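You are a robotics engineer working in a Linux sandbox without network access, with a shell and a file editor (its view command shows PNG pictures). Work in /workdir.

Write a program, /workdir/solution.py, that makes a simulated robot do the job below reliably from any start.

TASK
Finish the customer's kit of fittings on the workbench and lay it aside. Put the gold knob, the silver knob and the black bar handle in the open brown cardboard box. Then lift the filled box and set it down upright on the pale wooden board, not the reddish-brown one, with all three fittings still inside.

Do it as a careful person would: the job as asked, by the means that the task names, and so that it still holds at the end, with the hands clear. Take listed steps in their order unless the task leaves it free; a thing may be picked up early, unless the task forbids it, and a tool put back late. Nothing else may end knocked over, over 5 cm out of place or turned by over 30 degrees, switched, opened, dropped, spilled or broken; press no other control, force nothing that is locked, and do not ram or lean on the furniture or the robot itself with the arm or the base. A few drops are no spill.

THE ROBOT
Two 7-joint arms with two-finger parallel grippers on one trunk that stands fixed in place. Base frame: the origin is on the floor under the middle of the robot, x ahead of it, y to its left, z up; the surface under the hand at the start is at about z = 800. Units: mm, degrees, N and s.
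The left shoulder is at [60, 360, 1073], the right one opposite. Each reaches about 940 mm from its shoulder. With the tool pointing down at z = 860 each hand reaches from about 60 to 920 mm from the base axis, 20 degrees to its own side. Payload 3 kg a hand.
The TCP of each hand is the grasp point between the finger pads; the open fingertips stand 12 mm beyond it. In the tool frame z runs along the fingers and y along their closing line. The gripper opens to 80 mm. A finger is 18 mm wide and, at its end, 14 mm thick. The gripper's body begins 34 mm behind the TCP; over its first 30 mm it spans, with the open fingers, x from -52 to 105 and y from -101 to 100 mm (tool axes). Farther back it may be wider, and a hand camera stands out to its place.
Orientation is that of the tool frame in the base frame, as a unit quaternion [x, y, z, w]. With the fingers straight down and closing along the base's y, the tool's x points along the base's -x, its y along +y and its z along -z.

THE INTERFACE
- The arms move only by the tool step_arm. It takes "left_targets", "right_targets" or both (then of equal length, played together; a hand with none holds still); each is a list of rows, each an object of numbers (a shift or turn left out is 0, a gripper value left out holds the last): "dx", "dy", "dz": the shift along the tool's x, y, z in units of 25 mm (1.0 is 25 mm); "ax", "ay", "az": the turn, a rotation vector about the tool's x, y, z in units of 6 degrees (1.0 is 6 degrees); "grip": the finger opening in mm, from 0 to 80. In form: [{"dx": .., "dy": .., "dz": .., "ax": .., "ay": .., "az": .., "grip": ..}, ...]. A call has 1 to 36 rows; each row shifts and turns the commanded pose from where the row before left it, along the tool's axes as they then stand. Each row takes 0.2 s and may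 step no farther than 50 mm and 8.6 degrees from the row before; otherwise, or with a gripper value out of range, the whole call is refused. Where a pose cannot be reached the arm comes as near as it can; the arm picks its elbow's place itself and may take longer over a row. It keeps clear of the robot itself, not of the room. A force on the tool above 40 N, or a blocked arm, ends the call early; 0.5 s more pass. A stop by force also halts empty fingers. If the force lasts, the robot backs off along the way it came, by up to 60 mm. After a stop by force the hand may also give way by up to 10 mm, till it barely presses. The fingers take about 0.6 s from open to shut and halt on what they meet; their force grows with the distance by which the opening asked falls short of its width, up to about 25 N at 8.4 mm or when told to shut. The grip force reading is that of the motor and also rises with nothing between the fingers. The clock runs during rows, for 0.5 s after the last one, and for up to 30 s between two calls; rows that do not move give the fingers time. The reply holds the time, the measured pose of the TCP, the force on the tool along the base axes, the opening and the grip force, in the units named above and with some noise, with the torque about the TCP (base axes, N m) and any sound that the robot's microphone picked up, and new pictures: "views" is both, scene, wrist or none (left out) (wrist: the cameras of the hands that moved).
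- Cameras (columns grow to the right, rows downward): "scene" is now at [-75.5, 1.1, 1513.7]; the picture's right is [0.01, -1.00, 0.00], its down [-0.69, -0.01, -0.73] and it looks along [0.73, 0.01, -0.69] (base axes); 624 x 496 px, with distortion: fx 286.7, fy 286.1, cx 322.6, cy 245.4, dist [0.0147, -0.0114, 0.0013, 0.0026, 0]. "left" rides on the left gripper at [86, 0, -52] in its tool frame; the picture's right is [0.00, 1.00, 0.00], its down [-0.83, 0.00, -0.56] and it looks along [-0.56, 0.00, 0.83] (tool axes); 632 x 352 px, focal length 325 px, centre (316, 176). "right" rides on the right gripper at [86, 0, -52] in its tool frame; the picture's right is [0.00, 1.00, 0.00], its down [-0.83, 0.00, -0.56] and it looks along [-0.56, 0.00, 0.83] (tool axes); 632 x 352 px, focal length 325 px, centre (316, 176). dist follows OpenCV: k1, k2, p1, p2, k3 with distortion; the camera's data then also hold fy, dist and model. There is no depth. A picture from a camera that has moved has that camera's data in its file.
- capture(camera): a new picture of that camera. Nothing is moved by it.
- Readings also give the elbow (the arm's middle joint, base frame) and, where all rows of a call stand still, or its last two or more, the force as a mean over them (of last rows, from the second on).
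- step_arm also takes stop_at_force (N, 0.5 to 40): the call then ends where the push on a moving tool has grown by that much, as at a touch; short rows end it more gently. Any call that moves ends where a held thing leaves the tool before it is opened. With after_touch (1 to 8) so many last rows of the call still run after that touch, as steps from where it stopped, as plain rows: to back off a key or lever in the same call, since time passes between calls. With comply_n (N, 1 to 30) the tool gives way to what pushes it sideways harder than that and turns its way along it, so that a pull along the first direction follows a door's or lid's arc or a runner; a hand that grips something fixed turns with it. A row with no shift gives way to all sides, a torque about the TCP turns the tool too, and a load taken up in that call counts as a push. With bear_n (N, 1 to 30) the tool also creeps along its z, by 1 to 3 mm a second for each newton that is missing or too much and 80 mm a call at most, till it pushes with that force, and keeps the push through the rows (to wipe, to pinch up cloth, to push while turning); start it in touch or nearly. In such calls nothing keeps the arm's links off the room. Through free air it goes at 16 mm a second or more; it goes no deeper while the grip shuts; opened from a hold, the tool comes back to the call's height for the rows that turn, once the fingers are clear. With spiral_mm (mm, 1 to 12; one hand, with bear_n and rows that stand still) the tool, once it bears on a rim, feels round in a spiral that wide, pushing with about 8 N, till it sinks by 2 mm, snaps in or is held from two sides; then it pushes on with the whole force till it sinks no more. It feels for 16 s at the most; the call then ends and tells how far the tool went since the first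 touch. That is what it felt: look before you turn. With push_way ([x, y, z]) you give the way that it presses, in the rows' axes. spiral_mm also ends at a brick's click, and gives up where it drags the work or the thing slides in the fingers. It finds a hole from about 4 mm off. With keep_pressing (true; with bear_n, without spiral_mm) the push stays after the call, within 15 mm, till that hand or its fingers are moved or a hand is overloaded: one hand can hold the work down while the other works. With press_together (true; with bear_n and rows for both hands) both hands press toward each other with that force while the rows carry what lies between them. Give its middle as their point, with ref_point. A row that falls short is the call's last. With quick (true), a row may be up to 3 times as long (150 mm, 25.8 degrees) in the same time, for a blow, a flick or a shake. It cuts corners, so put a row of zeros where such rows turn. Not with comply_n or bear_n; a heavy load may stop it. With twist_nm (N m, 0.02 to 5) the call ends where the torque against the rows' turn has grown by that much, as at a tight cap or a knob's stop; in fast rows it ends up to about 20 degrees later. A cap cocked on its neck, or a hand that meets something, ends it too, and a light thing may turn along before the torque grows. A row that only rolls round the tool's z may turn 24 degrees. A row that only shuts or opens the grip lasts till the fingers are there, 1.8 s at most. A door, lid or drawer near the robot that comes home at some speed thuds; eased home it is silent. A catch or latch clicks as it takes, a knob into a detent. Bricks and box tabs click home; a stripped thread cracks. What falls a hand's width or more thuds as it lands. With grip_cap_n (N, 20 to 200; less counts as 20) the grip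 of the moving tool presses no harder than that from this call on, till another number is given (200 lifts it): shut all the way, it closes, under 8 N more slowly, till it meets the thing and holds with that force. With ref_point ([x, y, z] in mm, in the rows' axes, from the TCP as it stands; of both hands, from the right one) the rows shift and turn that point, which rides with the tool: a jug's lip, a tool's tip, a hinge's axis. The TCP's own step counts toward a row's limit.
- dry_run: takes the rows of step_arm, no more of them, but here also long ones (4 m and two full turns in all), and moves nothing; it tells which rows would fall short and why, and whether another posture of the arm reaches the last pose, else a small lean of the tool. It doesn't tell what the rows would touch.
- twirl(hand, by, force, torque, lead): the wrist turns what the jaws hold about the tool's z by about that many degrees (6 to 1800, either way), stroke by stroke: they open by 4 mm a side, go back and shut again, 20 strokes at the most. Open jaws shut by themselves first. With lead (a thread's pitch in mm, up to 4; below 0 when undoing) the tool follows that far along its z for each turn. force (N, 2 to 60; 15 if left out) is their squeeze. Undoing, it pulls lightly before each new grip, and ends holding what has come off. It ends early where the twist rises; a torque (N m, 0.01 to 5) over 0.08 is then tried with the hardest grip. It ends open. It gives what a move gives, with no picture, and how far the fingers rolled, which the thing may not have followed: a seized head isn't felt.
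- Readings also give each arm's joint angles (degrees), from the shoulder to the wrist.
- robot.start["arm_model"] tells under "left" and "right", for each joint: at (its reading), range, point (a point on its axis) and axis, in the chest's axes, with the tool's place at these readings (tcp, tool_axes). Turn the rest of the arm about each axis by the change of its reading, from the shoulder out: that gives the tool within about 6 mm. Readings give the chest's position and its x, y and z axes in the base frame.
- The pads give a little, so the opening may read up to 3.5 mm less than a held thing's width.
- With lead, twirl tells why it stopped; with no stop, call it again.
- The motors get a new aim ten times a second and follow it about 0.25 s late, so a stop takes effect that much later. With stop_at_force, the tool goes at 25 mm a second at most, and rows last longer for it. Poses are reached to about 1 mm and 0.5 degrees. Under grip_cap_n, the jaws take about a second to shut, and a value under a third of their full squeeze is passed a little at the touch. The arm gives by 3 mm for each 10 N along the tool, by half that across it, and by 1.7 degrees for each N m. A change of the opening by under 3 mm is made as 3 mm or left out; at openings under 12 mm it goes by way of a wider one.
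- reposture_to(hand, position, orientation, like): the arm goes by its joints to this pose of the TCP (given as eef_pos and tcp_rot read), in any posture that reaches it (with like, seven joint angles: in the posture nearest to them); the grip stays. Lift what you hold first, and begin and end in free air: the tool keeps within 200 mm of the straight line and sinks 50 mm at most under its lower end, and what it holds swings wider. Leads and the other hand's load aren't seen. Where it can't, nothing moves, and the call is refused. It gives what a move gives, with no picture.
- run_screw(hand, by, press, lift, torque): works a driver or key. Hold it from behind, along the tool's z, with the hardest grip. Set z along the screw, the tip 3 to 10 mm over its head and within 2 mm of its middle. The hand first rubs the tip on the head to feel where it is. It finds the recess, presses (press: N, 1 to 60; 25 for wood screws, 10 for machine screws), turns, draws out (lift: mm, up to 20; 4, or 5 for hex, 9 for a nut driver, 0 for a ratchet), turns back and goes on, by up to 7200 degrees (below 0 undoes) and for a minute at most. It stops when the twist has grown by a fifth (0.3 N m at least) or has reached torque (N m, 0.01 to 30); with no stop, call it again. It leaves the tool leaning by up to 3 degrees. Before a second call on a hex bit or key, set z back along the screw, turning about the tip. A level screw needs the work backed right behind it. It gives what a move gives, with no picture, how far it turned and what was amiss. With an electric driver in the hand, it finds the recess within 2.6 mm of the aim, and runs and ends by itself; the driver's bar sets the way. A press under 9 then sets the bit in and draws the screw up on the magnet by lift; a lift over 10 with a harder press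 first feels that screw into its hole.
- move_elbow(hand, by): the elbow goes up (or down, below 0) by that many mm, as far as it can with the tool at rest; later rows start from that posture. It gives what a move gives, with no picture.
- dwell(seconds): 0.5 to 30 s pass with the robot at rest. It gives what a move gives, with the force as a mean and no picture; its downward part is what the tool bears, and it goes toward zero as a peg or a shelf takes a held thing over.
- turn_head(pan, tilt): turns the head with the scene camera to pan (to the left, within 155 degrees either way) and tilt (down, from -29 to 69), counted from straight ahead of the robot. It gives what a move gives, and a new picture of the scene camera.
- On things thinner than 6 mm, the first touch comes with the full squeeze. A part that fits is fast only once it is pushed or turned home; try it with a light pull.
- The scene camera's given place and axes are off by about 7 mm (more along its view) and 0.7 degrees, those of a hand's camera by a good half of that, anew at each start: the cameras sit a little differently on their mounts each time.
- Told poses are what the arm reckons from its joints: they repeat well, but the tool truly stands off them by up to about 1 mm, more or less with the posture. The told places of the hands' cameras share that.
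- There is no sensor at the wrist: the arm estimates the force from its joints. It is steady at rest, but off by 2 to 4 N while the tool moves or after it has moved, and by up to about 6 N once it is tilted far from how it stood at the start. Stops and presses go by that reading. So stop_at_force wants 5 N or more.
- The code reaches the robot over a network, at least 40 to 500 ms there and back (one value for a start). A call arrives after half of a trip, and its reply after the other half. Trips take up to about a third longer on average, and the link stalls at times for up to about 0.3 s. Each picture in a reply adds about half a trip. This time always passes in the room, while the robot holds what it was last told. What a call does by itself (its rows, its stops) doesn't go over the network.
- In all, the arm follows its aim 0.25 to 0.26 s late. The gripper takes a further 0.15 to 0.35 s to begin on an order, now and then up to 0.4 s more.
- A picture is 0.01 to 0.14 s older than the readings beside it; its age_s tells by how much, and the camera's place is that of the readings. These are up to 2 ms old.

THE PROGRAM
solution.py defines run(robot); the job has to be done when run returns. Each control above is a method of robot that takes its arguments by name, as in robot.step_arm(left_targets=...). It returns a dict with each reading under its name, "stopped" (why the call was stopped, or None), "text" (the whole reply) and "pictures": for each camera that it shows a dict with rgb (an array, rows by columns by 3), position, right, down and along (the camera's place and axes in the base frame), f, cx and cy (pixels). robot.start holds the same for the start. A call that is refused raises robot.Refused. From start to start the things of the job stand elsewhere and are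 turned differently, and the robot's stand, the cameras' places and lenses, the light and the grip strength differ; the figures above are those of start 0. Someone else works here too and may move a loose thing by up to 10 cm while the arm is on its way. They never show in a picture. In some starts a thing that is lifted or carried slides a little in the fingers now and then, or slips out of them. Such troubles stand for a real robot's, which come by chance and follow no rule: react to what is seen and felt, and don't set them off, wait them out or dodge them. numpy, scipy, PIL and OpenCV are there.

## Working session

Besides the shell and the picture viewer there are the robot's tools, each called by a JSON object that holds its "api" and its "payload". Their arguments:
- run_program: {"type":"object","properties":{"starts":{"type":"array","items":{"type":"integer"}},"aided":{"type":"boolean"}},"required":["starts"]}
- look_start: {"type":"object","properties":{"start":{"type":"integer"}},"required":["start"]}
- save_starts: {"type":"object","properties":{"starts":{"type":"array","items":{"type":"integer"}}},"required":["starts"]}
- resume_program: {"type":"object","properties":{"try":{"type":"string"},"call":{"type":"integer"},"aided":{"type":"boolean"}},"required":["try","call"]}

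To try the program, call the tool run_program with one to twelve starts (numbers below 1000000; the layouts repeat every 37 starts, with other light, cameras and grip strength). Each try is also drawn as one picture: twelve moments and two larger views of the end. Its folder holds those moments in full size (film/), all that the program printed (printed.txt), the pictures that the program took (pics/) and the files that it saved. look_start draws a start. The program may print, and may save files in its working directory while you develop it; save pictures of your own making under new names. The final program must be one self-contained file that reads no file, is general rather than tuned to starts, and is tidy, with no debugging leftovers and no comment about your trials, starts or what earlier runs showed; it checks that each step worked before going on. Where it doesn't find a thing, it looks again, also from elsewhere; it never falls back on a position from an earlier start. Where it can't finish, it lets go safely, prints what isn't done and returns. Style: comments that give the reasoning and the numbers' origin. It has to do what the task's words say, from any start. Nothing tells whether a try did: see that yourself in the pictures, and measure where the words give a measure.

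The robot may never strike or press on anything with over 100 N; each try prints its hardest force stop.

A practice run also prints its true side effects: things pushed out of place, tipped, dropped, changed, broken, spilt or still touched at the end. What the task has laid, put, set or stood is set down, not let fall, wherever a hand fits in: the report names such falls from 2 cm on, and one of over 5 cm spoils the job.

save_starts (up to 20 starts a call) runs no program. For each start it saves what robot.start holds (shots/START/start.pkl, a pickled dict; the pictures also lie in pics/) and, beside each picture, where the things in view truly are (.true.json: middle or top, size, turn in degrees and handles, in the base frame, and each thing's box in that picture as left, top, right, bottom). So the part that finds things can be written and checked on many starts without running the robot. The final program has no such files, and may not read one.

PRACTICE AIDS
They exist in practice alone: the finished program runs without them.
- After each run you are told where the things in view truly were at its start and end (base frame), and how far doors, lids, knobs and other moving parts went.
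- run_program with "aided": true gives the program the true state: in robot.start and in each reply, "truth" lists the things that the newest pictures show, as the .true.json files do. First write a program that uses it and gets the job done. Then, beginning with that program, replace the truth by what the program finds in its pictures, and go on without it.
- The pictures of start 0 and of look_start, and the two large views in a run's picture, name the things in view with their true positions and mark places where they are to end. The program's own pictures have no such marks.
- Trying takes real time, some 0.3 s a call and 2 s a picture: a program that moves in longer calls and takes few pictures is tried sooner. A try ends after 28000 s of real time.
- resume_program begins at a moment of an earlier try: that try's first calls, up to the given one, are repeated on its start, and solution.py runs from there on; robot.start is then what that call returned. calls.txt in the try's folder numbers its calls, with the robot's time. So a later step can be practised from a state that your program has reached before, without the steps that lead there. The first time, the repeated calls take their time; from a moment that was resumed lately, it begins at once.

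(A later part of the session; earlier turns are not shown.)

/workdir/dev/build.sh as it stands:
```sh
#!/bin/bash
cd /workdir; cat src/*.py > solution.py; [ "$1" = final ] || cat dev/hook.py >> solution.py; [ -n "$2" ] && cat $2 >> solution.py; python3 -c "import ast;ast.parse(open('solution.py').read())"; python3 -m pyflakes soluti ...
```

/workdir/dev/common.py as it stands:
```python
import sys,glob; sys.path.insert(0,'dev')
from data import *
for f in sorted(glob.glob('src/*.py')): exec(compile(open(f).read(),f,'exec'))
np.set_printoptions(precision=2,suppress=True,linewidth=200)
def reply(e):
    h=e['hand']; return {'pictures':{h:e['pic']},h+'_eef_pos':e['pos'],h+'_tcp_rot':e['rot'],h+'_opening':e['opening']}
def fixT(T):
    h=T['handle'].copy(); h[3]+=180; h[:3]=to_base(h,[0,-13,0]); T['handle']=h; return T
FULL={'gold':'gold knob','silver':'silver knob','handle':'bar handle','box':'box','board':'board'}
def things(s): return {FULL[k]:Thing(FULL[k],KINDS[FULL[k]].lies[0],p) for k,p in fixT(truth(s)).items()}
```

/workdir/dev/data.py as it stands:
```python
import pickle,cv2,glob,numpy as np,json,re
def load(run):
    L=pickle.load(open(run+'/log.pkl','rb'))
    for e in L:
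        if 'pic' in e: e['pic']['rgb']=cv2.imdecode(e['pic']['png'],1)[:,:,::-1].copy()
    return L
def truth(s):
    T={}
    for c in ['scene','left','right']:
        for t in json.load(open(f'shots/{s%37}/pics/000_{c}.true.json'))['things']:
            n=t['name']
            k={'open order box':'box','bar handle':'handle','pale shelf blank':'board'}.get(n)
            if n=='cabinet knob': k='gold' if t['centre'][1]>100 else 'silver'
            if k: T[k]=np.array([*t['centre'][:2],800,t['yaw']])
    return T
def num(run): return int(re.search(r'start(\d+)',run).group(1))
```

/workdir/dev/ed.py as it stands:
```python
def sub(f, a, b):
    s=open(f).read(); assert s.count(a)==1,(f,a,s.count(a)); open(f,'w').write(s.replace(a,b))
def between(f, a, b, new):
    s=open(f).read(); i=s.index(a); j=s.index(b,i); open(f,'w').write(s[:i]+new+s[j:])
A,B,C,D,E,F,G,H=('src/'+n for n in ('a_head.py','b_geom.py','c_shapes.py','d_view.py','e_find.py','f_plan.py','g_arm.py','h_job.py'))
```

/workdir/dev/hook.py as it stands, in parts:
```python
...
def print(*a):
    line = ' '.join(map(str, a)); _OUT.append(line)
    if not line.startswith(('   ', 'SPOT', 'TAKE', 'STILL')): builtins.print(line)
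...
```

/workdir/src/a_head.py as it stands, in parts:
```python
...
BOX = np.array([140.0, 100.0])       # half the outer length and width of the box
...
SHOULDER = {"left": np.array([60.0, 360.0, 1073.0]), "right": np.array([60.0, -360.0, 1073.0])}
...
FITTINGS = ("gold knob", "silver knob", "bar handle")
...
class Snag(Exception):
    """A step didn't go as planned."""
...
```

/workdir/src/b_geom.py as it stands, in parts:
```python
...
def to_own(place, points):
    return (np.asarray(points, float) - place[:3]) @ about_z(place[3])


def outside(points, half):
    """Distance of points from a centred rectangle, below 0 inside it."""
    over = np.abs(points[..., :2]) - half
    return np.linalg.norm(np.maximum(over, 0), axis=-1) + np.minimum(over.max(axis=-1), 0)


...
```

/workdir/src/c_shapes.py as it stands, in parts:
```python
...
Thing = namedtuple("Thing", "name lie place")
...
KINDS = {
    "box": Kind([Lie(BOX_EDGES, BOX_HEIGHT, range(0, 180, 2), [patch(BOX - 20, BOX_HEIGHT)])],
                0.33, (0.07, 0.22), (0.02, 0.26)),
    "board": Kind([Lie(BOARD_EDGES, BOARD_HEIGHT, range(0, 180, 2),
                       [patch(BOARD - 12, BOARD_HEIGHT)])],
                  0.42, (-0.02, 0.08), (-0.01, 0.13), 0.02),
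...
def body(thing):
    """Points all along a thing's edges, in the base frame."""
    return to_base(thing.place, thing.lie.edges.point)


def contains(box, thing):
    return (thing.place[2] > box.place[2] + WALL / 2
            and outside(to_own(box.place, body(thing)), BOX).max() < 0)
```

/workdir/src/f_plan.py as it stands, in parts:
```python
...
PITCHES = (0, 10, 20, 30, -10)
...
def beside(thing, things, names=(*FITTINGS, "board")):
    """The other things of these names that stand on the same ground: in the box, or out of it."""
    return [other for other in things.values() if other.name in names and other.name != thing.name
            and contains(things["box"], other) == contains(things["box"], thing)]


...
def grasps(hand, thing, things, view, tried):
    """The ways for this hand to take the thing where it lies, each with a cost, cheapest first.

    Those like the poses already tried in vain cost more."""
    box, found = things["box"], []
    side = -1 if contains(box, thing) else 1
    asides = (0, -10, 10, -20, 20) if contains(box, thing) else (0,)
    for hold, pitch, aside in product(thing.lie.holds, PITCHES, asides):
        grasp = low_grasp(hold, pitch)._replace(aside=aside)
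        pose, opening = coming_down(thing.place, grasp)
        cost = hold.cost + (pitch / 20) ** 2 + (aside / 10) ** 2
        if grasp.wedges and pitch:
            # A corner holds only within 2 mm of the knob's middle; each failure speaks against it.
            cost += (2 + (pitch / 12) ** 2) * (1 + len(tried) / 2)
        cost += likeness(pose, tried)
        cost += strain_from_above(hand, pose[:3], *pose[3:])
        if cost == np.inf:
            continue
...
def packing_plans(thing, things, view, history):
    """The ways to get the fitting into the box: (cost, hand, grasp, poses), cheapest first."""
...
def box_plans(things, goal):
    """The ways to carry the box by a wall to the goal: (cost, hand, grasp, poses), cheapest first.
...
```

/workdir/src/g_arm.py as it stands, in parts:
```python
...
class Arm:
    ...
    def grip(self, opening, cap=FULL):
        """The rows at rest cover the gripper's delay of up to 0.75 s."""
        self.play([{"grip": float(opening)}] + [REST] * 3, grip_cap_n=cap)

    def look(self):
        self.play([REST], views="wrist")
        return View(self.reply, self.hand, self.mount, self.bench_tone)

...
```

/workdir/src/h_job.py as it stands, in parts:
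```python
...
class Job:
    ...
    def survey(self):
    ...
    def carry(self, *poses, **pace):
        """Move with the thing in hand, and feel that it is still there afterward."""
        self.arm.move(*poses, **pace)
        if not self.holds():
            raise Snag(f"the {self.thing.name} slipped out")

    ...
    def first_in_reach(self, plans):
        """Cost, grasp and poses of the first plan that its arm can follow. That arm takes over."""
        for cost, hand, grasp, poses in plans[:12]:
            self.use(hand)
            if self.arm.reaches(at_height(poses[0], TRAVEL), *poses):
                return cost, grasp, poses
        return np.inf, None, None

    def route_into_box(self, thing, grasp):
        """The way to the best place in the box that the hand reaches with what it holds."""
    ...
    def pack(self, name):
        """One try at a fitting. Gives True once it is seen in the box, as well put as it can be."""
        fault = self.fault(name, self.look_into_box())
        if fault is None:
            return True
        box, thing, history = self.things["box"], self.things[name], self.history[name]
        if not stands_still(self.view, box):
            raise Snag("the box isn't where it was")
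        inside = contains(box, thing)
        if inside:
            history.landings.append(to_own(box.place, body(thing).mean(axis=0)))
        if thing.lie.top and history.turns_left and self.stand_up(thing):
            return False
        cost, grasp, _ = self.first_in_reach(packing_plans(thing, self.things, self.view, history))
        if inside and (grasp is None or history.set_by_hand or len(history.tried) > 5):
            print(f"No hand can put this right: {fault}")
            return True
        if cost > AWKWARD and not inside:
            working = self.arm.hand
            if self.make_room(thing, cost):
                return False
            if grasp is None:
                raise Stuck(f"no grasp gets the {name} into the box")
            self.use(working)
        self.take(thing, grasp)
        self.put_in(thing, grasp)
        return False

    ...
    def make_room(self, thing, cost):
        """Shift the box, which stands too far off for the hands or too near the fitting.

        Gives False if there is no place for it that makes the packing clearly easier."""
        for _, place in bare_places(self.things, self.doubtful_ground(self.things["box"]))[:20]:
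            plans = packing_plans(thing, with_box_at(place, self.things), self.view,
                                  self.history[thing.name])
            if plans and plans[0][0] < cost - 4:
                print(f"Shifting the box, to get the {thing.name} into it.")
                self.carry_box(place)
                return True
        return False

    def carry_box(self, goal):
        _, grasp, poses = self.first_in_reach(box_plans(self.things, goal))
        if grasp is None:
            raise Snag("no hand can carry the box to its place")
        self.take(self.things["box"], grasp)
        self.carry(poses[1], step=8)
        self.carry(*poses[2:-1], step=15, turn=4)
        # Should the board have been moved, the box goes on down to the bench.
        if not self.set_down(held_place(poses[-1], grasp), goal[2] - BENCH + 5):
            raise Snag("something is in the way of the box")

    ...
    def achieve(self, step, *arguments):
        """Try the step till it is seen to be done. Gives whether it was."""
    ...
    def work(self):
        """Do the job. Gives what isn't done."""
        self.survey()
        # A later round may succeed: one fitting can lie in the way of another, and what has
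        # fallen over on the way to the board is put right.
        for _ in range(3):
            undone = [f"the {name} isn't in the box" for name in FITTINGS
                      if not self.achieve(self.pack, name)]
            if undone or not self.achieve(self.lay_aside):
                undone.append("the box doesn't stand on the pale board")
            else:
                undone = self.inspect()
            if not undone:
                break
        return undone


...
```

```bash
cd /workdir && cat > dev/p.py <<'E'
import sys; sys.path.insert(0,'dev')
from ed import *
sub(H,'''        Gives False if there is no place for it that makes the packing clearly easier."""
''','''        Gives False if there is no place for it that makes the packing clearly easier, or if
        a fitting is missing, on which it might come down."""
        if any(name not in self.things for name in FITTINGS):
            return False
''')
sub(H,'''        cost, grasp, _ = self.first_in_reach(packing_plans(thing, self.things, self.view, history))
''','''        # One that seems to reach under the box leans on it, and lies down once that is shifted.
        leans = not inside and outside(to_own(box.place, body(thing)), BOX).min() < -8
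        cost, grasp, _ = self.first_in_reach(
            [] if leans else packing_plans(thing, self.things, self.view, history))
''')
sub(H,'''        _, grasp, poses = self.first_in_reach(box_plans(self.things, goal))
''','''        _, grasp, poses = self.first_in_reach(box_plans(self.things, goal))
''')
sub(F,'''    box, found = things["box"], []
    # A fitting weighs about a sixth of the filled box.
    balance = sum((to_own(box.place, things[name].place[:3])[:2] / 6 for name in FITTINGS
                   if name in things and contains(box, things[name])), np.zeros(2))
''','''    box, found = things["box"], []
    # A fitting weighs about a sixth of the filled box.
    balance = sum((to_own(box.place, things[name].place[:3])[:2] / 6 for name in FITTINGS
                   if name in things and contains(box, things[name])), np.zeros(2))
    loose = beside(box, things, FITTINGS)
''')
sub(H,'''        # A later round may succeed: one fitting can lie in the way of another, and what has
        # fallen over on the way to the board is put right.
        for _ in range(3):
            undone = [f"the {name} isn't in the box" for name in FITTINGS
                      if not self.achieve(self.pack, name)]
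''','''        # A later round may succeed: one fitting can lie in the way of another, and what has
        # fallen over on the way to the board is put right. One that gains nothing is the last.
        undone = []
        for _ in range(3):
            before = undone
            undone = [f"the {name} isn't in the box" for name in FITTINGS
                      if not self.achieve(self.pack, name)]
''')
sub(H,'''            if not undone:
                break
        return undone
''','''            if undone in ([], before):
                break
        return undone
''')
E
python3 dev/p.py; python3 - <<'E'
import sys; sys.path.insert(0,'/workdir/dev')
from common import *
b=Thing('box',KINDS['box'].lies[0],np.array([600,0,800,0.]))
print(contains(b,b))
E
```

```text
False
```

```bash
cd /workdir && cat > dev/p.py <<'E'
import sys; sys.path.insert(0,'dev')
from ed import *
sub(H,'''        # One that seems to reach under the box leans on it, and lies down once that is shifted.
        leans = not inside and outside(to_own(box.place, body(thing)), BOX).min() < -8
        cost, grasp, _ = self.first_in_reach(
            [] if leans else packing_plans(thing, self.things, self.view, history))
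''','''        # No grasp fits one that leans on the box; it lies down once the box is shifted.
        cost, grasp, _ = self.first_in_reach(
            [] if leans_on(box, thing) else packing_plans(thing, self.things, self.view, history))
''')
sub(F,'''    loose = beside(box, things, FITTINGS)
    for hand, axis, side, flip, pitch, end_turn in product(
            SHOULDER, (0, 1), (-1, 1), (0, 180), PITCHES[:4], (0, 180)):
''','''    leaning = [to_own(box.place, body(things[name])) for name in FITTINGS
               if name in things and leans_on(box, things[name])]
    for hand, axis, side, flip, pitch, end_turn in product(
            SHOULDER, (0, 1), (-1, 1), (0, 180), PITCHES[:4], (0, 180)):
        if any((side * points[:, axis]).max() > BOX[axis] for points in leaning):
            continue
''')
s=open(C).read()
s+='''

def leans_on(box, thing):
    """A fitting that seems to reach in under a wall, by more than the error of a look."""
    return not contains(box, thing) and outside(to_own(box.place, body(thing)), BOX).min() < -8
'''
open(C,'w').write(s)
E
python3 dev/p.py; cat > dev/e12.py <<'E'

_put = Job.put_in; _DONE = set()
FITTINGS = FITTINGS[::-1]
def _p(s, thing, grasp):
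    if thing.name in _DONE or thing.name != 'bar handle': return _put(s, thing, grasp)
    rng = np.random.default_rng(int(abs(s.arm.robot.start['left_eef_pos'][0] * 10)))
    _DONE.add(thing.name); arm = s.arm
    up, gate, over, end = s.route_into_box(thing, grasp)
    want = rng.uniform(-25, 45)
    for share in np.linspace(0, 1, 60):
        at = gate + (over - gate) * share
        if outside(to_own(s.things['box'].place, at[:3]), BOX) < want: break
    print('DROP', thing.name, at.round(), 'own', to_own(s.things['box'].place, at[:3]).round())
    s.carry(up, gate, step=25); s.carry(at, step=25)
    arm.grip(46); arm.grip(0)
    raise Snag('dropped for practice')
Job.put_in = _p
def _w(s):
    s.survey()
    print('RESULT', s.achieve(s.pack, 'bar handle')); return []
Job.work = _w
E
dev/build.sh dev dev/e12.py; python3 dev/lint.py
```

```text
1604 solution.py
undefined set()
unused {None, '_', '__init__'}
self attrs undefined set() stored never read set()
```

{"api": "run_program", "payload": {"starts": [112,113,114,115,120,121,125,133], "aided": true}}

```text
start 112: the program ran to its end; ended at 179 s after 76 calls; force stops 0; side effects: none; picture: runs/033_start112/film.png
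truly, at the start (base frame, mm): cabinet knob middle [721.0, 321.0, 813.0], turned 3.0 degrees; open order box middle [611.0, 41.0, 840.0], turned 178.0 degrees; bar handle middle [658.0, 240.0, 806.0], turned 90.0 degrees; cabinet knob middle [601.0, -171.0, 813.0], turned -65.0 degrees; pale shelf blank middle [893.0, -130.0, 806.0], turned 87.0 degrees; cotton rag middle [686.0, 415.0, 815.0], its own corners [[620.0, 339.0, 805.0], [595.0, 399.0, 801.0], [768.0, 438.0, 802.0], [772.0, 354.0, 801.0]], 30% lying open; small wax tin middle [790.0, 260.0, 812.0], turned 0.0 degrees
truly, at the end (base frame, mm): cabinet knob middle [721.0, 321.0, 813.0], turned 3.0 degrees; open order box middle [611.0, 41.0, 840.0], turned 178.0 degrees; bar handle middle [571.0, 85.0, 810.0], turned -12.0 degrees; cabinet knob middle [601.0, -171.0, 813.0], turned -65.0 degrees; pale shelf blank middle [893.0, -130.0, 806.0], turned 87.0 degrees; cotton rag middle [686.0, 415.0, 815.0], its own corners [[620.0, 339.0, 805.0], [595.0, 399.0, 801.0], [768.0, 438.0, 802.0], [772.0, 354.0, 801.0]], 30% lying open
DROP bar handle [637. 177. 930. 268.  20.] own [ -24. -138.  130.]
Trying again: the left hand lost what it held
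Trying again: the left hand lost what it held
RESULT True
Done: the filled box stands on the pale board.

start 113: the program ran to its end; ended at 190 s after 79 calls; force stops 0; side effects: handle tipped; handle was dropped, not set down; bar handle was let fall 6 cm into its place; picture: runs/033_start113/film.png
truly, at the start (base frame, mm): cabinet knob middle [556.0, 459.0, 813.0], turned 7.0 degrees; open order box middle [660.0, 40.0, 840.0], turned -180.0 degrees; bar handle middle [658.0, 240.0, 806.0], turned 90.0 degrees; cabinet knob middle [620.0, -370.0, 813.0], turned 58.0 degrees; pale shelf blank middle [800.0, -352.0, 806.0], turned -69.0 degrees; cotton rag middle [686.0, 415.0, 815.0], its own corners [[620.0, 339.0, 805.0], [595.0, 399.0, 801.0], [768.0, 438.0, 802.0], [772.0, 354.0, 801.0]], 30% lying open; small wax tin middle [790.0, 260.0, 812.0], turned 0.0 degrees; try square middle [940.0, 297.0, 808.0], turned 100.0 degrees
truly, at the end (base frame, mm): cabinet knob middle [556.0, 459.0, 813.0], turned 7.0 degrees; open order box middle [660.0, 40.0, 840.0], turned -180.0 degrees; bar handle middle [656.0, 96.0, 857.0], turned 90.0 degrees; cabinet knob middle [620.0, -370.0, 813.0], turned 58.0 degrees; pale shelf blank middle [800.0, -352.0, 806.0], turned -69.0 degrees; cotton rag middle [686.0, 415.0, 815.0], its own corners [[620.0, 339.0, 805.0], [595.0, 399.0, 801.0], [768.0, 438.0, 802.0], [772.0, 354.0, 801.0]], 30% lying open
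truly, parts that move: moisture meter button slides from 0 (shut) to 4 (open) mm: -0 at the start, -0 to -0 on the way, -0 at the end
DROP bar handle [644. 131. 930. 270.  20.] own [-16.  90. 130.]
Trying again: dropped for practice
No use trying again now: the bar handle is nowhere to be seen
RESULT False
Done: the filled box stands on the pale board.

start 114: the program ran to its end; ended at 188 s after 85 calls; force stops 0; side effects: handle tipped; handle was dropped, not set down; bar handle was let fall 7 cm into its place; picture: runs/033_start114/film.png
truly, at the start (base frame, mm): cabinet knob middle [769.0, 181.0, 813.0], turned 176.0 degrees; open order box middle [660.0, 40.0, 840.0], turned -180.0 degrees; bar handle middle [576.0, 236.0, 806.0], turned 69.0 degrees; cabinet knob middle [513.0, -255.0, 813.0], turned -142.0 degrees; pale shelf blank middle [708.0, -344.0, 806.0], turned -102.0 degrees; cotton rag middle [686.0, 415.0, 815.0], its own corners [[620.0, 339.0, 805.0], [595.0, 399.0, 801.0], [768.0, 438.0, 802.0], [772.0, 354.0, 801.0]], 30% lying open; small wax tin middle [790.0, 260.0, 812.0], turned 0.0 degrees
truly, at the end (base frame, mm): cabinet knob middle [769.0, 181.0, 813.0], turned 176.0 degrees; open order box middle [660.0, 40.0, 840.0], turned 180.0 degrees; bar handle middle [594.0, 175.0, 853.0], turned 60.0 degrees; cabinet knob middle [513.0, -255.0, 813.0], turned -142.0 degrees; pale shelf blank middle [708.0, -344.0, 806.0], turned -102.0 degrees; cotton rag middle [686.0, 415.0, 815.0], its own corners [[620.0, 339.0, 805.0], [595.0, 399.0, 801.0], [768.0, 438.0, 802.0], [772.0, 354.0, 801.0]], 30% lying open
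truly, parts that move: moisture meter button slides from 0 (shut) to 4 (open) mm: -0 at the start, -0 to -0 on the way, -0 at the end
DROP bar handle [588. 178. 930. 250.  10.] own [-72. 138. 130.]
Trying again: dropped for practice
No use trying again now: the bar handle is nowhere to be seen
RESULT False
Done: the filled box stands on the pale board.

start 115: the program ran to its end; ended at 176 s after 81 calls; force stops 0; side effects: handle tipped; handle was dropped, not set down; bar handle was let fall 7 cm into its place; picture: runs/033_start115/film.png
truly, at the start (base frame, mm): cabinet knob middle [519.0, 456.0, 813.0], turned 103.0 degrees; open order box middle [551.0, 24.0, 840.0], turned 6.0 degrees; bar handle middle [608.0, 240.0, 806.0], turned 90.0 degrees; cabinet knob middle [512.0, -194.0, 813.0], turned -44.0 degrees; pale shelf blank middle [734.0, -198.0, 806.0], turned 0.0 degrees; cotton rag middle [636.0, 415.0, 815.0], its own corners [[570.0, 339.0, 805.0], [545.0, 399.0, 801.0], [718.0, 438.0, 802.0], [722.0, 354.0, 801.0]], 30% lying open; small wax tin middle [740.0, 260.0, 812.0], turned 0.0 degrees; try square middle [890.0, 296.0, 808.0], turned 100.0 degrees; cross screwdriver middle [880.0, 490.0, 815.0], turned 178.0 degrees; steel parts tray middle [850.0, 70.0, 811.0], turned -180.0 degrees
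truly, at the end (base frame, mm): cabinet knob middle [519.0, 456.0, 813.0], turned 103.0 degrees; open order box middle [551.0, 24.0, 840.0], turned 6.0 degrees; bar handle middle [581.0, 154.0, 853.0], turned 82.0 degrees; cabinet knob middle [512.0, -194.0, 813.0], turned -44.0 degrees; pale shelf blank middle [734.0, -198.0, 806.0], turned 0.0 degrees; cotton rag middle [636.0, 415.0, 815.0], its own corners [[570.0, 339.0, 805.0], [545.0, 399.0, 801.0], [718.0, 438.0, 802.0], [722.0, 354.0, 801.0]], 30% lying open
truly, parts that move: moisture meter button slides from 0 (shut) to 4 (open) mm: -0 at the start, -0 to -0 on the way, -0 at the end
DROP bar handle [575. 171. 930. 266.  20.] own [ 39. 143. 130.]
Trying again: dropped for practice
No use trying again now: the bar handle is nowhere to be seen
RESULT False
Done: the filled box stands on the pale board.

start 120: the program ran to its end; ended at 95 s after 41 calls; force stops 0; side effects: handle tipped; handle was dropped, not set down; bar handle was let fall 10 cm into its place; picture: runs/033_start120/film.png
truly, at the start (base frame, mm): cabinet knob middle [659.0, 124.0, 813.0], turned 84.0 degrees; open order box middle [622.0, -82.0, 840.0], turned 103.0 degrees; bar handle middle [608.0, 190.0, 806.0], turned 90.0 degrees; cabinet knob middle [505.0, -291.0, 813.0], turned -151.0 degrees; pale shelf blank middle [700.0, -466.0, 806.0], turned -95.0 degrees; small wax tin middle [740.0, 210.0, 812.0], turned 0.0 degrees; cotton rag middle [636.0, 365.0, 815.0], its own corners [[570.0, 289.0, 805.0], [545.0, 349.0, 801.0], [718.0, 388.0, 802.0], [722.0, 304.0, 801.0]], 30% lying open
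truly, at the end (base frame, mm): cabinet knob middle [659.0, 124.0, 813.0], turned 84.0 degrees; open order box middle [623.0, -82.0, 840.0], turned 103.0 degrees; bar handle middle [609.0, 42.0, 822.0], turned 9.0 degrees; cabinet knob middle [505.0, -291.0, 813.0], turned -151.0 degrees; pale shelf blank middle [700.0, -466.0, 806.0], turned -95.0 degrees; cotton rag middle [636.0, 365.0, 815.0], its own corners [[570.0, 289.0, 805.0], [545.0, 349.0, 801.0], [718.0, 388.0, 802.0], [722.0, 304.0, 801.0]], 30% lying open
DROP bar handle [602.  33. 930. 193.  10.] own [121.  -6. 130.]
Trying again: dropped for practice
No hand can put this right: the bar handle lies in the box where it fell
RESULT True
Done: the filled box stands on the pale board.

start 121: the program ran to its end; ended at 320 s after 112 calls; force stops 0; side effects: handle tipped; picture: runs/033_start121/film.png
truly, at the start (base frame, mm): cabinet knob middle [602.0, 410.0, 813.0], turned -29.0 degrees; open order box middle [783.0, -108.0, 840.0], turned 89.0 degrees; bar handle middle [731.0, 303.0, 806.0], turned 94.0 degrees; cabinet knob middle [614.0, -146.0, 813.0], turned 165.0 degrees; pale shelf blank middle [663.0, -369.0, 806.0], turned 165.0 degrees; small wax tin middle [840.0, 310.0, 812.0], turned 0.0 degrees
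truly, at the end (base frame, mm): cabinet knob middle [602.0, 410.0, 813.0], turned -29.0 degrees; open order box middle [589.0, 157.0, 840.0], turned 59.0 degrees; bar handle middle [586.0, 149.0, 810.0], turned -10.0 degrees; cabinet knob middle [614.0, -146.0, 813.0], turned 165.0 degrees; pale shelf blank middle [663.0, -369.0, 806.0], turned 165.0 degrees; cotton rag middle [736.0, 465.0, 815.0], its own corners [[670.0, 389.0, 805.0], [645.0, 449.0, 801.0], [818.0, 488.0, 802.0], [822.0, 404.0, 801.0]], 30% lying open
DROP bar handle [758.  41. 930. 179.  20.] own [148.  29. 130.]
Trying again: dropped for practice
Shifting the box, to get the bar handle into it.
Trying again: the box isn't where it was
Shifting the box, to get the bar handle into it.
RESULT True
Done: the filled box stands on the pale board.

start 125: the program ran to its end; ended at 166 s after 78 calls; force stops 0; side effects: handle tipped; handle was dropped, not set down; bar handle was let fall 7 cm into its place; picture: runs/033_start125/film.png
truly, at the start (base frame, mm): cabinet knob middle [583.0, 189.0, 813.0], turned 127.0 degrees; open order box middle [660.0, 40.0, 840.0], turned -180.0 degrees; bar handle middle [658.0, 240.0, 806.0], turned 90.0 degrees; cabinet knob middle [512.0, -388.0, 813.0], turned 91.0 degrees; pale shelf blank middle [853.0, -355.0, 806.0], turned 37.0 degrees; small wax tin middle [790.0, 260.0, 812.0], turned 0.0 degrees; cotton rag middle [686.0, 415.0, 815.0], its own corners [[620.0, 339.0, 805.0], [595.0, 399.0, 801.0], [768.0, 438.0, 802.0], [772.0, 354.0, 801.0]], 30% lying open; steel parts tray middle [900.0, 70.0, 811.0], turned -180.0 degrees
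truly, at the end (base frame, mm): cabinet knob middle [583.0, 189.0, 813.0], turned 127.0 degrees; open order box middle [660.0, 40.0, 840.0], turned 180.0 degrees; bar handle middle [659.0, 93.0, 853.0], turned 79.0 degrees; cabinet knob middle [512.0, -388.0, 813.0], turned 91.0 degrees; pale shelf blank middle [853.0, -355.0, 806.0], turned 37.0 degrees; cotton rag middle [686.0, 415.0, 815.0], its own corners [[620.0, 339.0, 805.0], [595.0, 399.0, 801.0], [768.0, 438.0, 802.0], [772.0, 354.0, 801.0]], 30% lying open
truly, parts that move: moisture meter button slides from 0 (shut) to 4 (open) mm: -0 at the start, -0 to -0 on the way, -0 at the end
DROP bar handle [650. 131. 930. 260.  20.] own [-11.  89. 130.]
Trying again: dropped for practice
No use trying again now: the bar handle is nowhere to be seen
RESULT False
Done: the filled box stands on the pale board.

start 133: the program ran to its end; ended at 237 s after 93 calls; force stops 0; side effects: handle tipped; picture: runs/033_start133/film.png
truly, at the start (base frame, mm): cabinet knob middle [617.0, 174.0, 813.0], turned -164.0 degrees; open order box middle [710.0, 40.0, 840.0], turned -180.0 degrees; bar handle middle [653.0, 302.0, 806.0], turned -180.0 degrees; cabinet knob middle [579.0, -198.0, 813.0], turned 153.0 degrees; pale shelf blank middle [738.0, -306.0, 806.0], turned -57.0 degrees; cotton rag middle [736.0, 415.0, 815.0], its own corners [[670.0, 339.0, 805.0], [645.0, 399.0, 801.0], [818.0, 438.0, 802.0], [822.0, 354.0, 801.0]], 30% lying open
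truly, at the end (base frame, mm): cabinet knob middle [617.0, 174.0, 813.0], turned -164.0 degrees; open order box middle [692.0, -19.0, 840.0], turned -180.0 degrees; bar handle middle [662.0, -22.0, 810.0], turned 90.0 degrees; cabinet knob middle [579.0, -198.0, 813.0], turned 153.0 degrees; pale shelf blank middle [738.0, -306.0, 806.0], turned -57.0 degrees; cotton rag middle [736.0, 415.0, 815.0], its own corners [[670.0, 339.0, 805.0], [645.0, 399.0, 801.0], [818.0, 438.0, 802.0], [822.0, 354.0, 801.0]], 30% lying open
DROP bar handle [682. 144. 930. 270.  10.] own [-28. 103. 130.]
Trying again: dropped for practice
Shifting the box, to get the bar handle into it.
RESULT True
Done: the filled box stands on the pale board.
```

```bash
cd /workdir && cat dev/slips.py; python3 dev/slips.py 2>&1 | tail -50 | cut -c1-200; grep -n "lost what\|DROP\|TAKE" -B2 runs/033_start112/trace.txt | cut -c1-200
```

```text
import sys,glob,re
for d in sorted(glob.glob(f'runs/{sys.argv[1]}*')):
    L=open(d+'/trace.txt').read().split('\n'); print(d)
    i=0
    for i,l in enumerate(L):
        if not l.startswith('TAKE'): continue
        out=[]; 
        for m in L[i+1:]:
            if m.startswith(('TAKE','Trying','SPOT box')): break
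            r=re.match(r'   #\d+ t(\d+) \w n(\d+) \[.*, (\S+)\] op (\S+) F \[.*, (\S+)\] T .*?\] (.*)',m)
            if r and (out or 'guard' in r[6]) and 'PIC' not in m: out.append(f"{float(r[3])-800:.1f}/{r[4]}"+('T' if 'as much' in m or 'changed' in m else 'X' if 'left the tool' in m else '!' if 'limit' in m else ''))
        print('  ',re.sub(r'\s+',' ',l[5:]),' '.join(out[1:9]))
Traceback (most recent call last):
  File "/workdir/dev/slips.py", line 2, in <module>
    for d in sorted(glob.glob(f'runs/{sys.argv[1]}*')):
                                      ~~~~~~~~^^^
IndexError: list index out of range
22-SPOT bar handle [645.2 239.1 800.  270. ] lie0 sc 0.48 err 1.0 z [800.0, 812.0] tilt 0
23-STILL True [[0.6, 0.44], [0.0, 0.0]]
24:TAKE bar handle left [-12.    0.   14.4   0.   20. ]
--
31-   #7 t62 l n4 [644.2, 252.2, 814.7] op 9.5 F [0.4, 1.2, 2.2] T [-0.3, 0.03, 0.26]    
32-   #7 t64 l n6 [644.1, 251.9, 826.4] op 9.5 F [-0.4, 1.2, -2.8] T [-0.05, 0.05, -0.03]    
33:DROP bar handle [637. 177. 930. 268.  20.] own [ -24. -138.  130.]
34-   #7 t66 l n8 [643.6, 251.4, 886.0] op 0.0 F [0.9, 0.8, -1.8] T [-0.17, 0.15, 0.1]  stopped in row 3 (left hand): the held thing left the tool; the commanded pose is now the measured one  
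35:Trying again: the left hand lost what it held
--
44-SPOT bar handle [650.2 237.6 800.  267.2] lie0 sc 0.47 err 1.0 z [800.0, 812.0] tilt 0
45-STILL True [[0.6, 0.49], [0.0, 0.0]]
46:TAKE bar handle left [30.  0. 12.  0.  0.]
--
54-   #10 t106 l n6 [648.4, 209.4, 824.2] op 9.2 F [-0.4, 1.0, -1.2] T [-0.09, -0.06, -0.05]    
55-   #10 t108 l n8 [648.4, 210.1, 899.9] op 0.0 F [-0.2, 0.7, 1.1] T [0.05, -0.07, 0.16]  stopped in row 4 (left hand): the held thing left the tool; the commanded pose is now the measured one  
56:Trying again: the left hand lost what it held
--
65-SPOT bar handle [650.2 234.7 800.  266.5] lie0 sc 0.46 err 1.1 z [800.0, 812.0] tilt 0
66-STILL True [[0.59, 0.49], [0.0, 0.0]]
67:TAKE bar handle left [-64.   23.   14.4  90.   20. ]
```

```bash
cd /workdir && cat > dev/t3.py <<'E'
import sys,glob,re
sys.path.insert(0,'dev')
from common import *
takes={}
for d in sorted(glob.glob('runs/0[123]*')):
    try: L=open(d+'/trace.txt').read().split('\n')
    except Exception: continue
    box=None; name=None; t0=None; p0=None; drop=False
    for i,l in enumerate(L):
        m=re.match(r'SPOT box \[(.*?)\]',l)
        if m: box=np.array(m[1].split(),float)
        m=re.match(r'TAKE (.*?) (left|right) (.*)',l)
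        if m: name=m[1]; g=m[3]; t0=None; drop=False; takes[name]=takes.get(name,0)+1
        r=re.match(r'   #\d+ t(\d+) \w n(\d+) \[(.*?)\] op (\S+)',l)
        if r:
            p=np.array(r[3].split(','),float); t=int(r[1])
            if name and t0 is None and r[2]=='4' and p[2]<870: t0=t; p0=p
            if 'left the tool' in l and name and t0 is not None and not (r[2]=='4'):
                o=to_own(box,p)
                print(d[5:],name,re.sub(r'\s+',' ',g),'dt',t-t0,'up',round(p[2]-p0[2]),'aside',round(np.linalg.norm((p-p0)[:2])),'own',o[:2].round(),'out',round(float(outside(o,BOX))))
print(takes)
E
python3 dev/t3.py
```

```text
013_start10 gold knob [ 1.2 0.7 14.4 210. 20. ] dt 1 up 50 aside 0 own [517. 187.] out 387
013_start10 gold knob [ 0. 1.4 14.4 270. 20. ] dt 1 up 50 aside 1 own [525. 179.] out 393
013_start10 gold knob [ -0.7 1.2 14.4 300. 20. ] dt 2 up 84 aside 1 own [599. 188.] out 468
013_start10 silver knob [ 3.8 0. 13.4 0. -10. ] dt 1 up 56 aside 1 own [-40. 164.] out 64
013_start10 silver knob [ 1.4 -0. 14.4 180. 20. ] dt 2 up 56 aside 1 own [-40. 166.] out 66
013_start10 silver knob [ 1.2 -0.7 14.4 150. 20. ] dt 1 up 94 aside 1 own [-41. 166.] out 66
013_start10 silver knob [ 1.3 0.4 14.4 195. 20. ] dt 2 up 55 aside 1 own [-49. 151.] out 51
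013_start10 silver knob [ 1.3 -0.4 14.4 165. 20. ] dt 1 up 54 aside 1 own [-48. 152.] out 52
013_start10 silver knob [ 1.3 0.4 14.4 195. 20. ] dt 1 up 53 aside 1 own [-49. 148.] out 48
013_start13 gold knob [ 0.4 -1.3 14.4 105. 20. ] dt 1 up 48 aside 1 own [-79. 151.] out 51
013_start16 silver knob [ 0. 0. 12. 150. 0.] dt 1 up 71 aside 1 own [-286.   16.] out 146
013_start16 box [ 0.1 -97.8 51. 0. 0. ] dt 4 up 42 aside 76 own [ -53. -152.] out 52
017_start14 silver knob [-4.2 -1.1 14.4 15. 20. ] dt 4 up 69 aside 0 own [-155. -429.] out 330
017_start22 silver knob [ 0. 0. 12. 90. 0.] dt 6 up 118 aside 21 own [-106. -179.] out 79
017_start22 box [ -2.8 -97.8 51. 0. 0. ] dt 6 up 58 aside 60 own [ -14. -157.] out 57
017_start9 silver knob [ 0. 0. 12. 180. 0.] dt 5 up 88 aside 1 own [-156.  165.] out 67
017_start9 silver knob [ 0. 0. 12. 90. 0.] dt 4 up 76 aside 1 own [-169.  175.] out 80
018_start12 box [-12.7 97.8 51. 180. 0. ] dt 3 up 59 aside 2 own [-14.  99.] out -1
018_start12 box [-12.7 -97.8 51. 180. 0. ] dt 5 up 59 aside 70 own [ -11. -167.] out 67
018_start6 silver knob [ 0. 0. 12. 30. 0.] dt 6 up 61 aside 0 own [-104. -335.] out 235
018_start8 silver knob [ -1.1 4.2 14.4 285. 20. ] dt 1 up 11 aside 0 own [-100. -154.] out 54
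019_start24 gold knob [ 0. 0. 12. 315. 0.] dt 7 up 118 aside 90 own [108. 127.] out 27
019_start30 gold knob [ 0. 0. 12. 270. 0.] dt 5 up 114 aside 1 own [-102.  312.] out 212
019_start31 silver knob [ 0. 0. 12. 45. 0.] dt 8 up 119 aside 255 own [-20. -30.] out -70
019_start32 gold knob [ 0. 0. 12. 270. 0.] dt 2 up 12 aside 0 own [-98. 317.] out 217
019_start32 silver knob [ 0. 0. 12. 90. 0.] dt 2 up 11 aside 0 own [ -67. -396.] out 296
019_start33 gold knob [ 0. 0. 12. 240. 0.] dt 10 up 116 aside 393 own [-19. -30.] out -70
019_start33 box [ -1.5 -97.8 51. 0. 0. ] dt 3 up 58 aside 1 own [ -2. -98.] out -2
019_start34 silver knob [ 0. 0. 12. 90. 0.] dt 5 up 93 aside 1 own [ -77. -303.] out 203
025_start42 silver knob [ 0. 0. 12. 150. 0.] dt 6 up 118 aside 156 own [-133.  210.] out 110
030_start42 bar handle [ 64. 21.3 13.4 270. -10. ] dt 4 up 116 aside 21 own [   6. -169.] out 69
030_start42 box [ 1.4 97.8 51. 180. 0. ] dt 4 up 58 aside 1 own [ 2. 98.] out -2
031_start103 bar handle [ 3. 0. 14.4 0. 20. ] dt 2 up 12 aside 0 own [ -5. 216.] out 116
031_start103 box [ -3.1 -97.8 51. 0. 0. ] dt 5 up 59 aside 1 own [ -4. -98.] out -2
031_start104 silver knob [ 0. 0. 12. 90. 0.] dt 2 up 12 aside 1 own [-112. -414.] out 314
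031_start109 gold knob [ 0. 0. 12. 240. 0.] dt 6 up 117 aside 28 own [ 66. 162.] out 62
032_start112 gold knob [ 0. 0. 12. 270. 0.] dt 7 up 124 aside 53 own [ -88. -233.] out 133
032_start112 silver knob [ 0. 0. 12. 135. 0.] dt 7 up 120 aside 8 own [  1. 202.] out 102
032_start114 gold knob [ 0. 0. 12. 270. 0.] dt 4 up 61 aside 1 own [118. 180.] out 80
032_start114 gold knob [ 0. 0. 12. 240. 0.] dt 6 up 118 aside 12 own [104. 171.] out 71
032_start114 silver knob [ -0. -0.4 13.4 270. -10. ] dt 5 up 57 aside 62 own [ -69. -220.] out 120
032_start121 bar handle [ -1.3 0. 13.4 180. 10. ] dt 69 up 281 aside 88 own [  29. -299.] out 199
032_start125 gold knob [ -0.4 -6.9 14.9 255. 30. ] dt 5 up 86 aside 2 own [-89. 193.] out 93
032_start125 gold knob [ 0. -9. 12. 180. 0.] dt 3 up 116 aside 1 own [-96. 200.] out 100
032_start125 silver knob [-4.4 0. 14.4 0. 20. ] dt 7 up 124 aside 172 own [-102. -263.] out 163
033_start112 bar handle [-12. 0. 14.4 0. 20. ] dt 4 up 71 aside 1 own [ -27. -212.] out 112
033_start112 bar handle [30. 0. 12. 0. 0.] dt 4 up 87 aside 1 own [ -33. -171.] out 71
{'gold knob': 134, 'silver knob': 159, 'box': 106, 'bar handle': 138}
```

```bash
cd /workdir && dev/build.sh final && python3 dev/lint.py && awk 'length>100' solution.py | wc -l && grep -n "truth\|open(\|pickle" solution.py; cp -r src keep/src_034; cp solution.py keep/solution_034.py
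```

```text
1523 solution.py
undefined set()
unused {None, '_', '__init__'}
self attrs undefined set() stored never read set()
0
```

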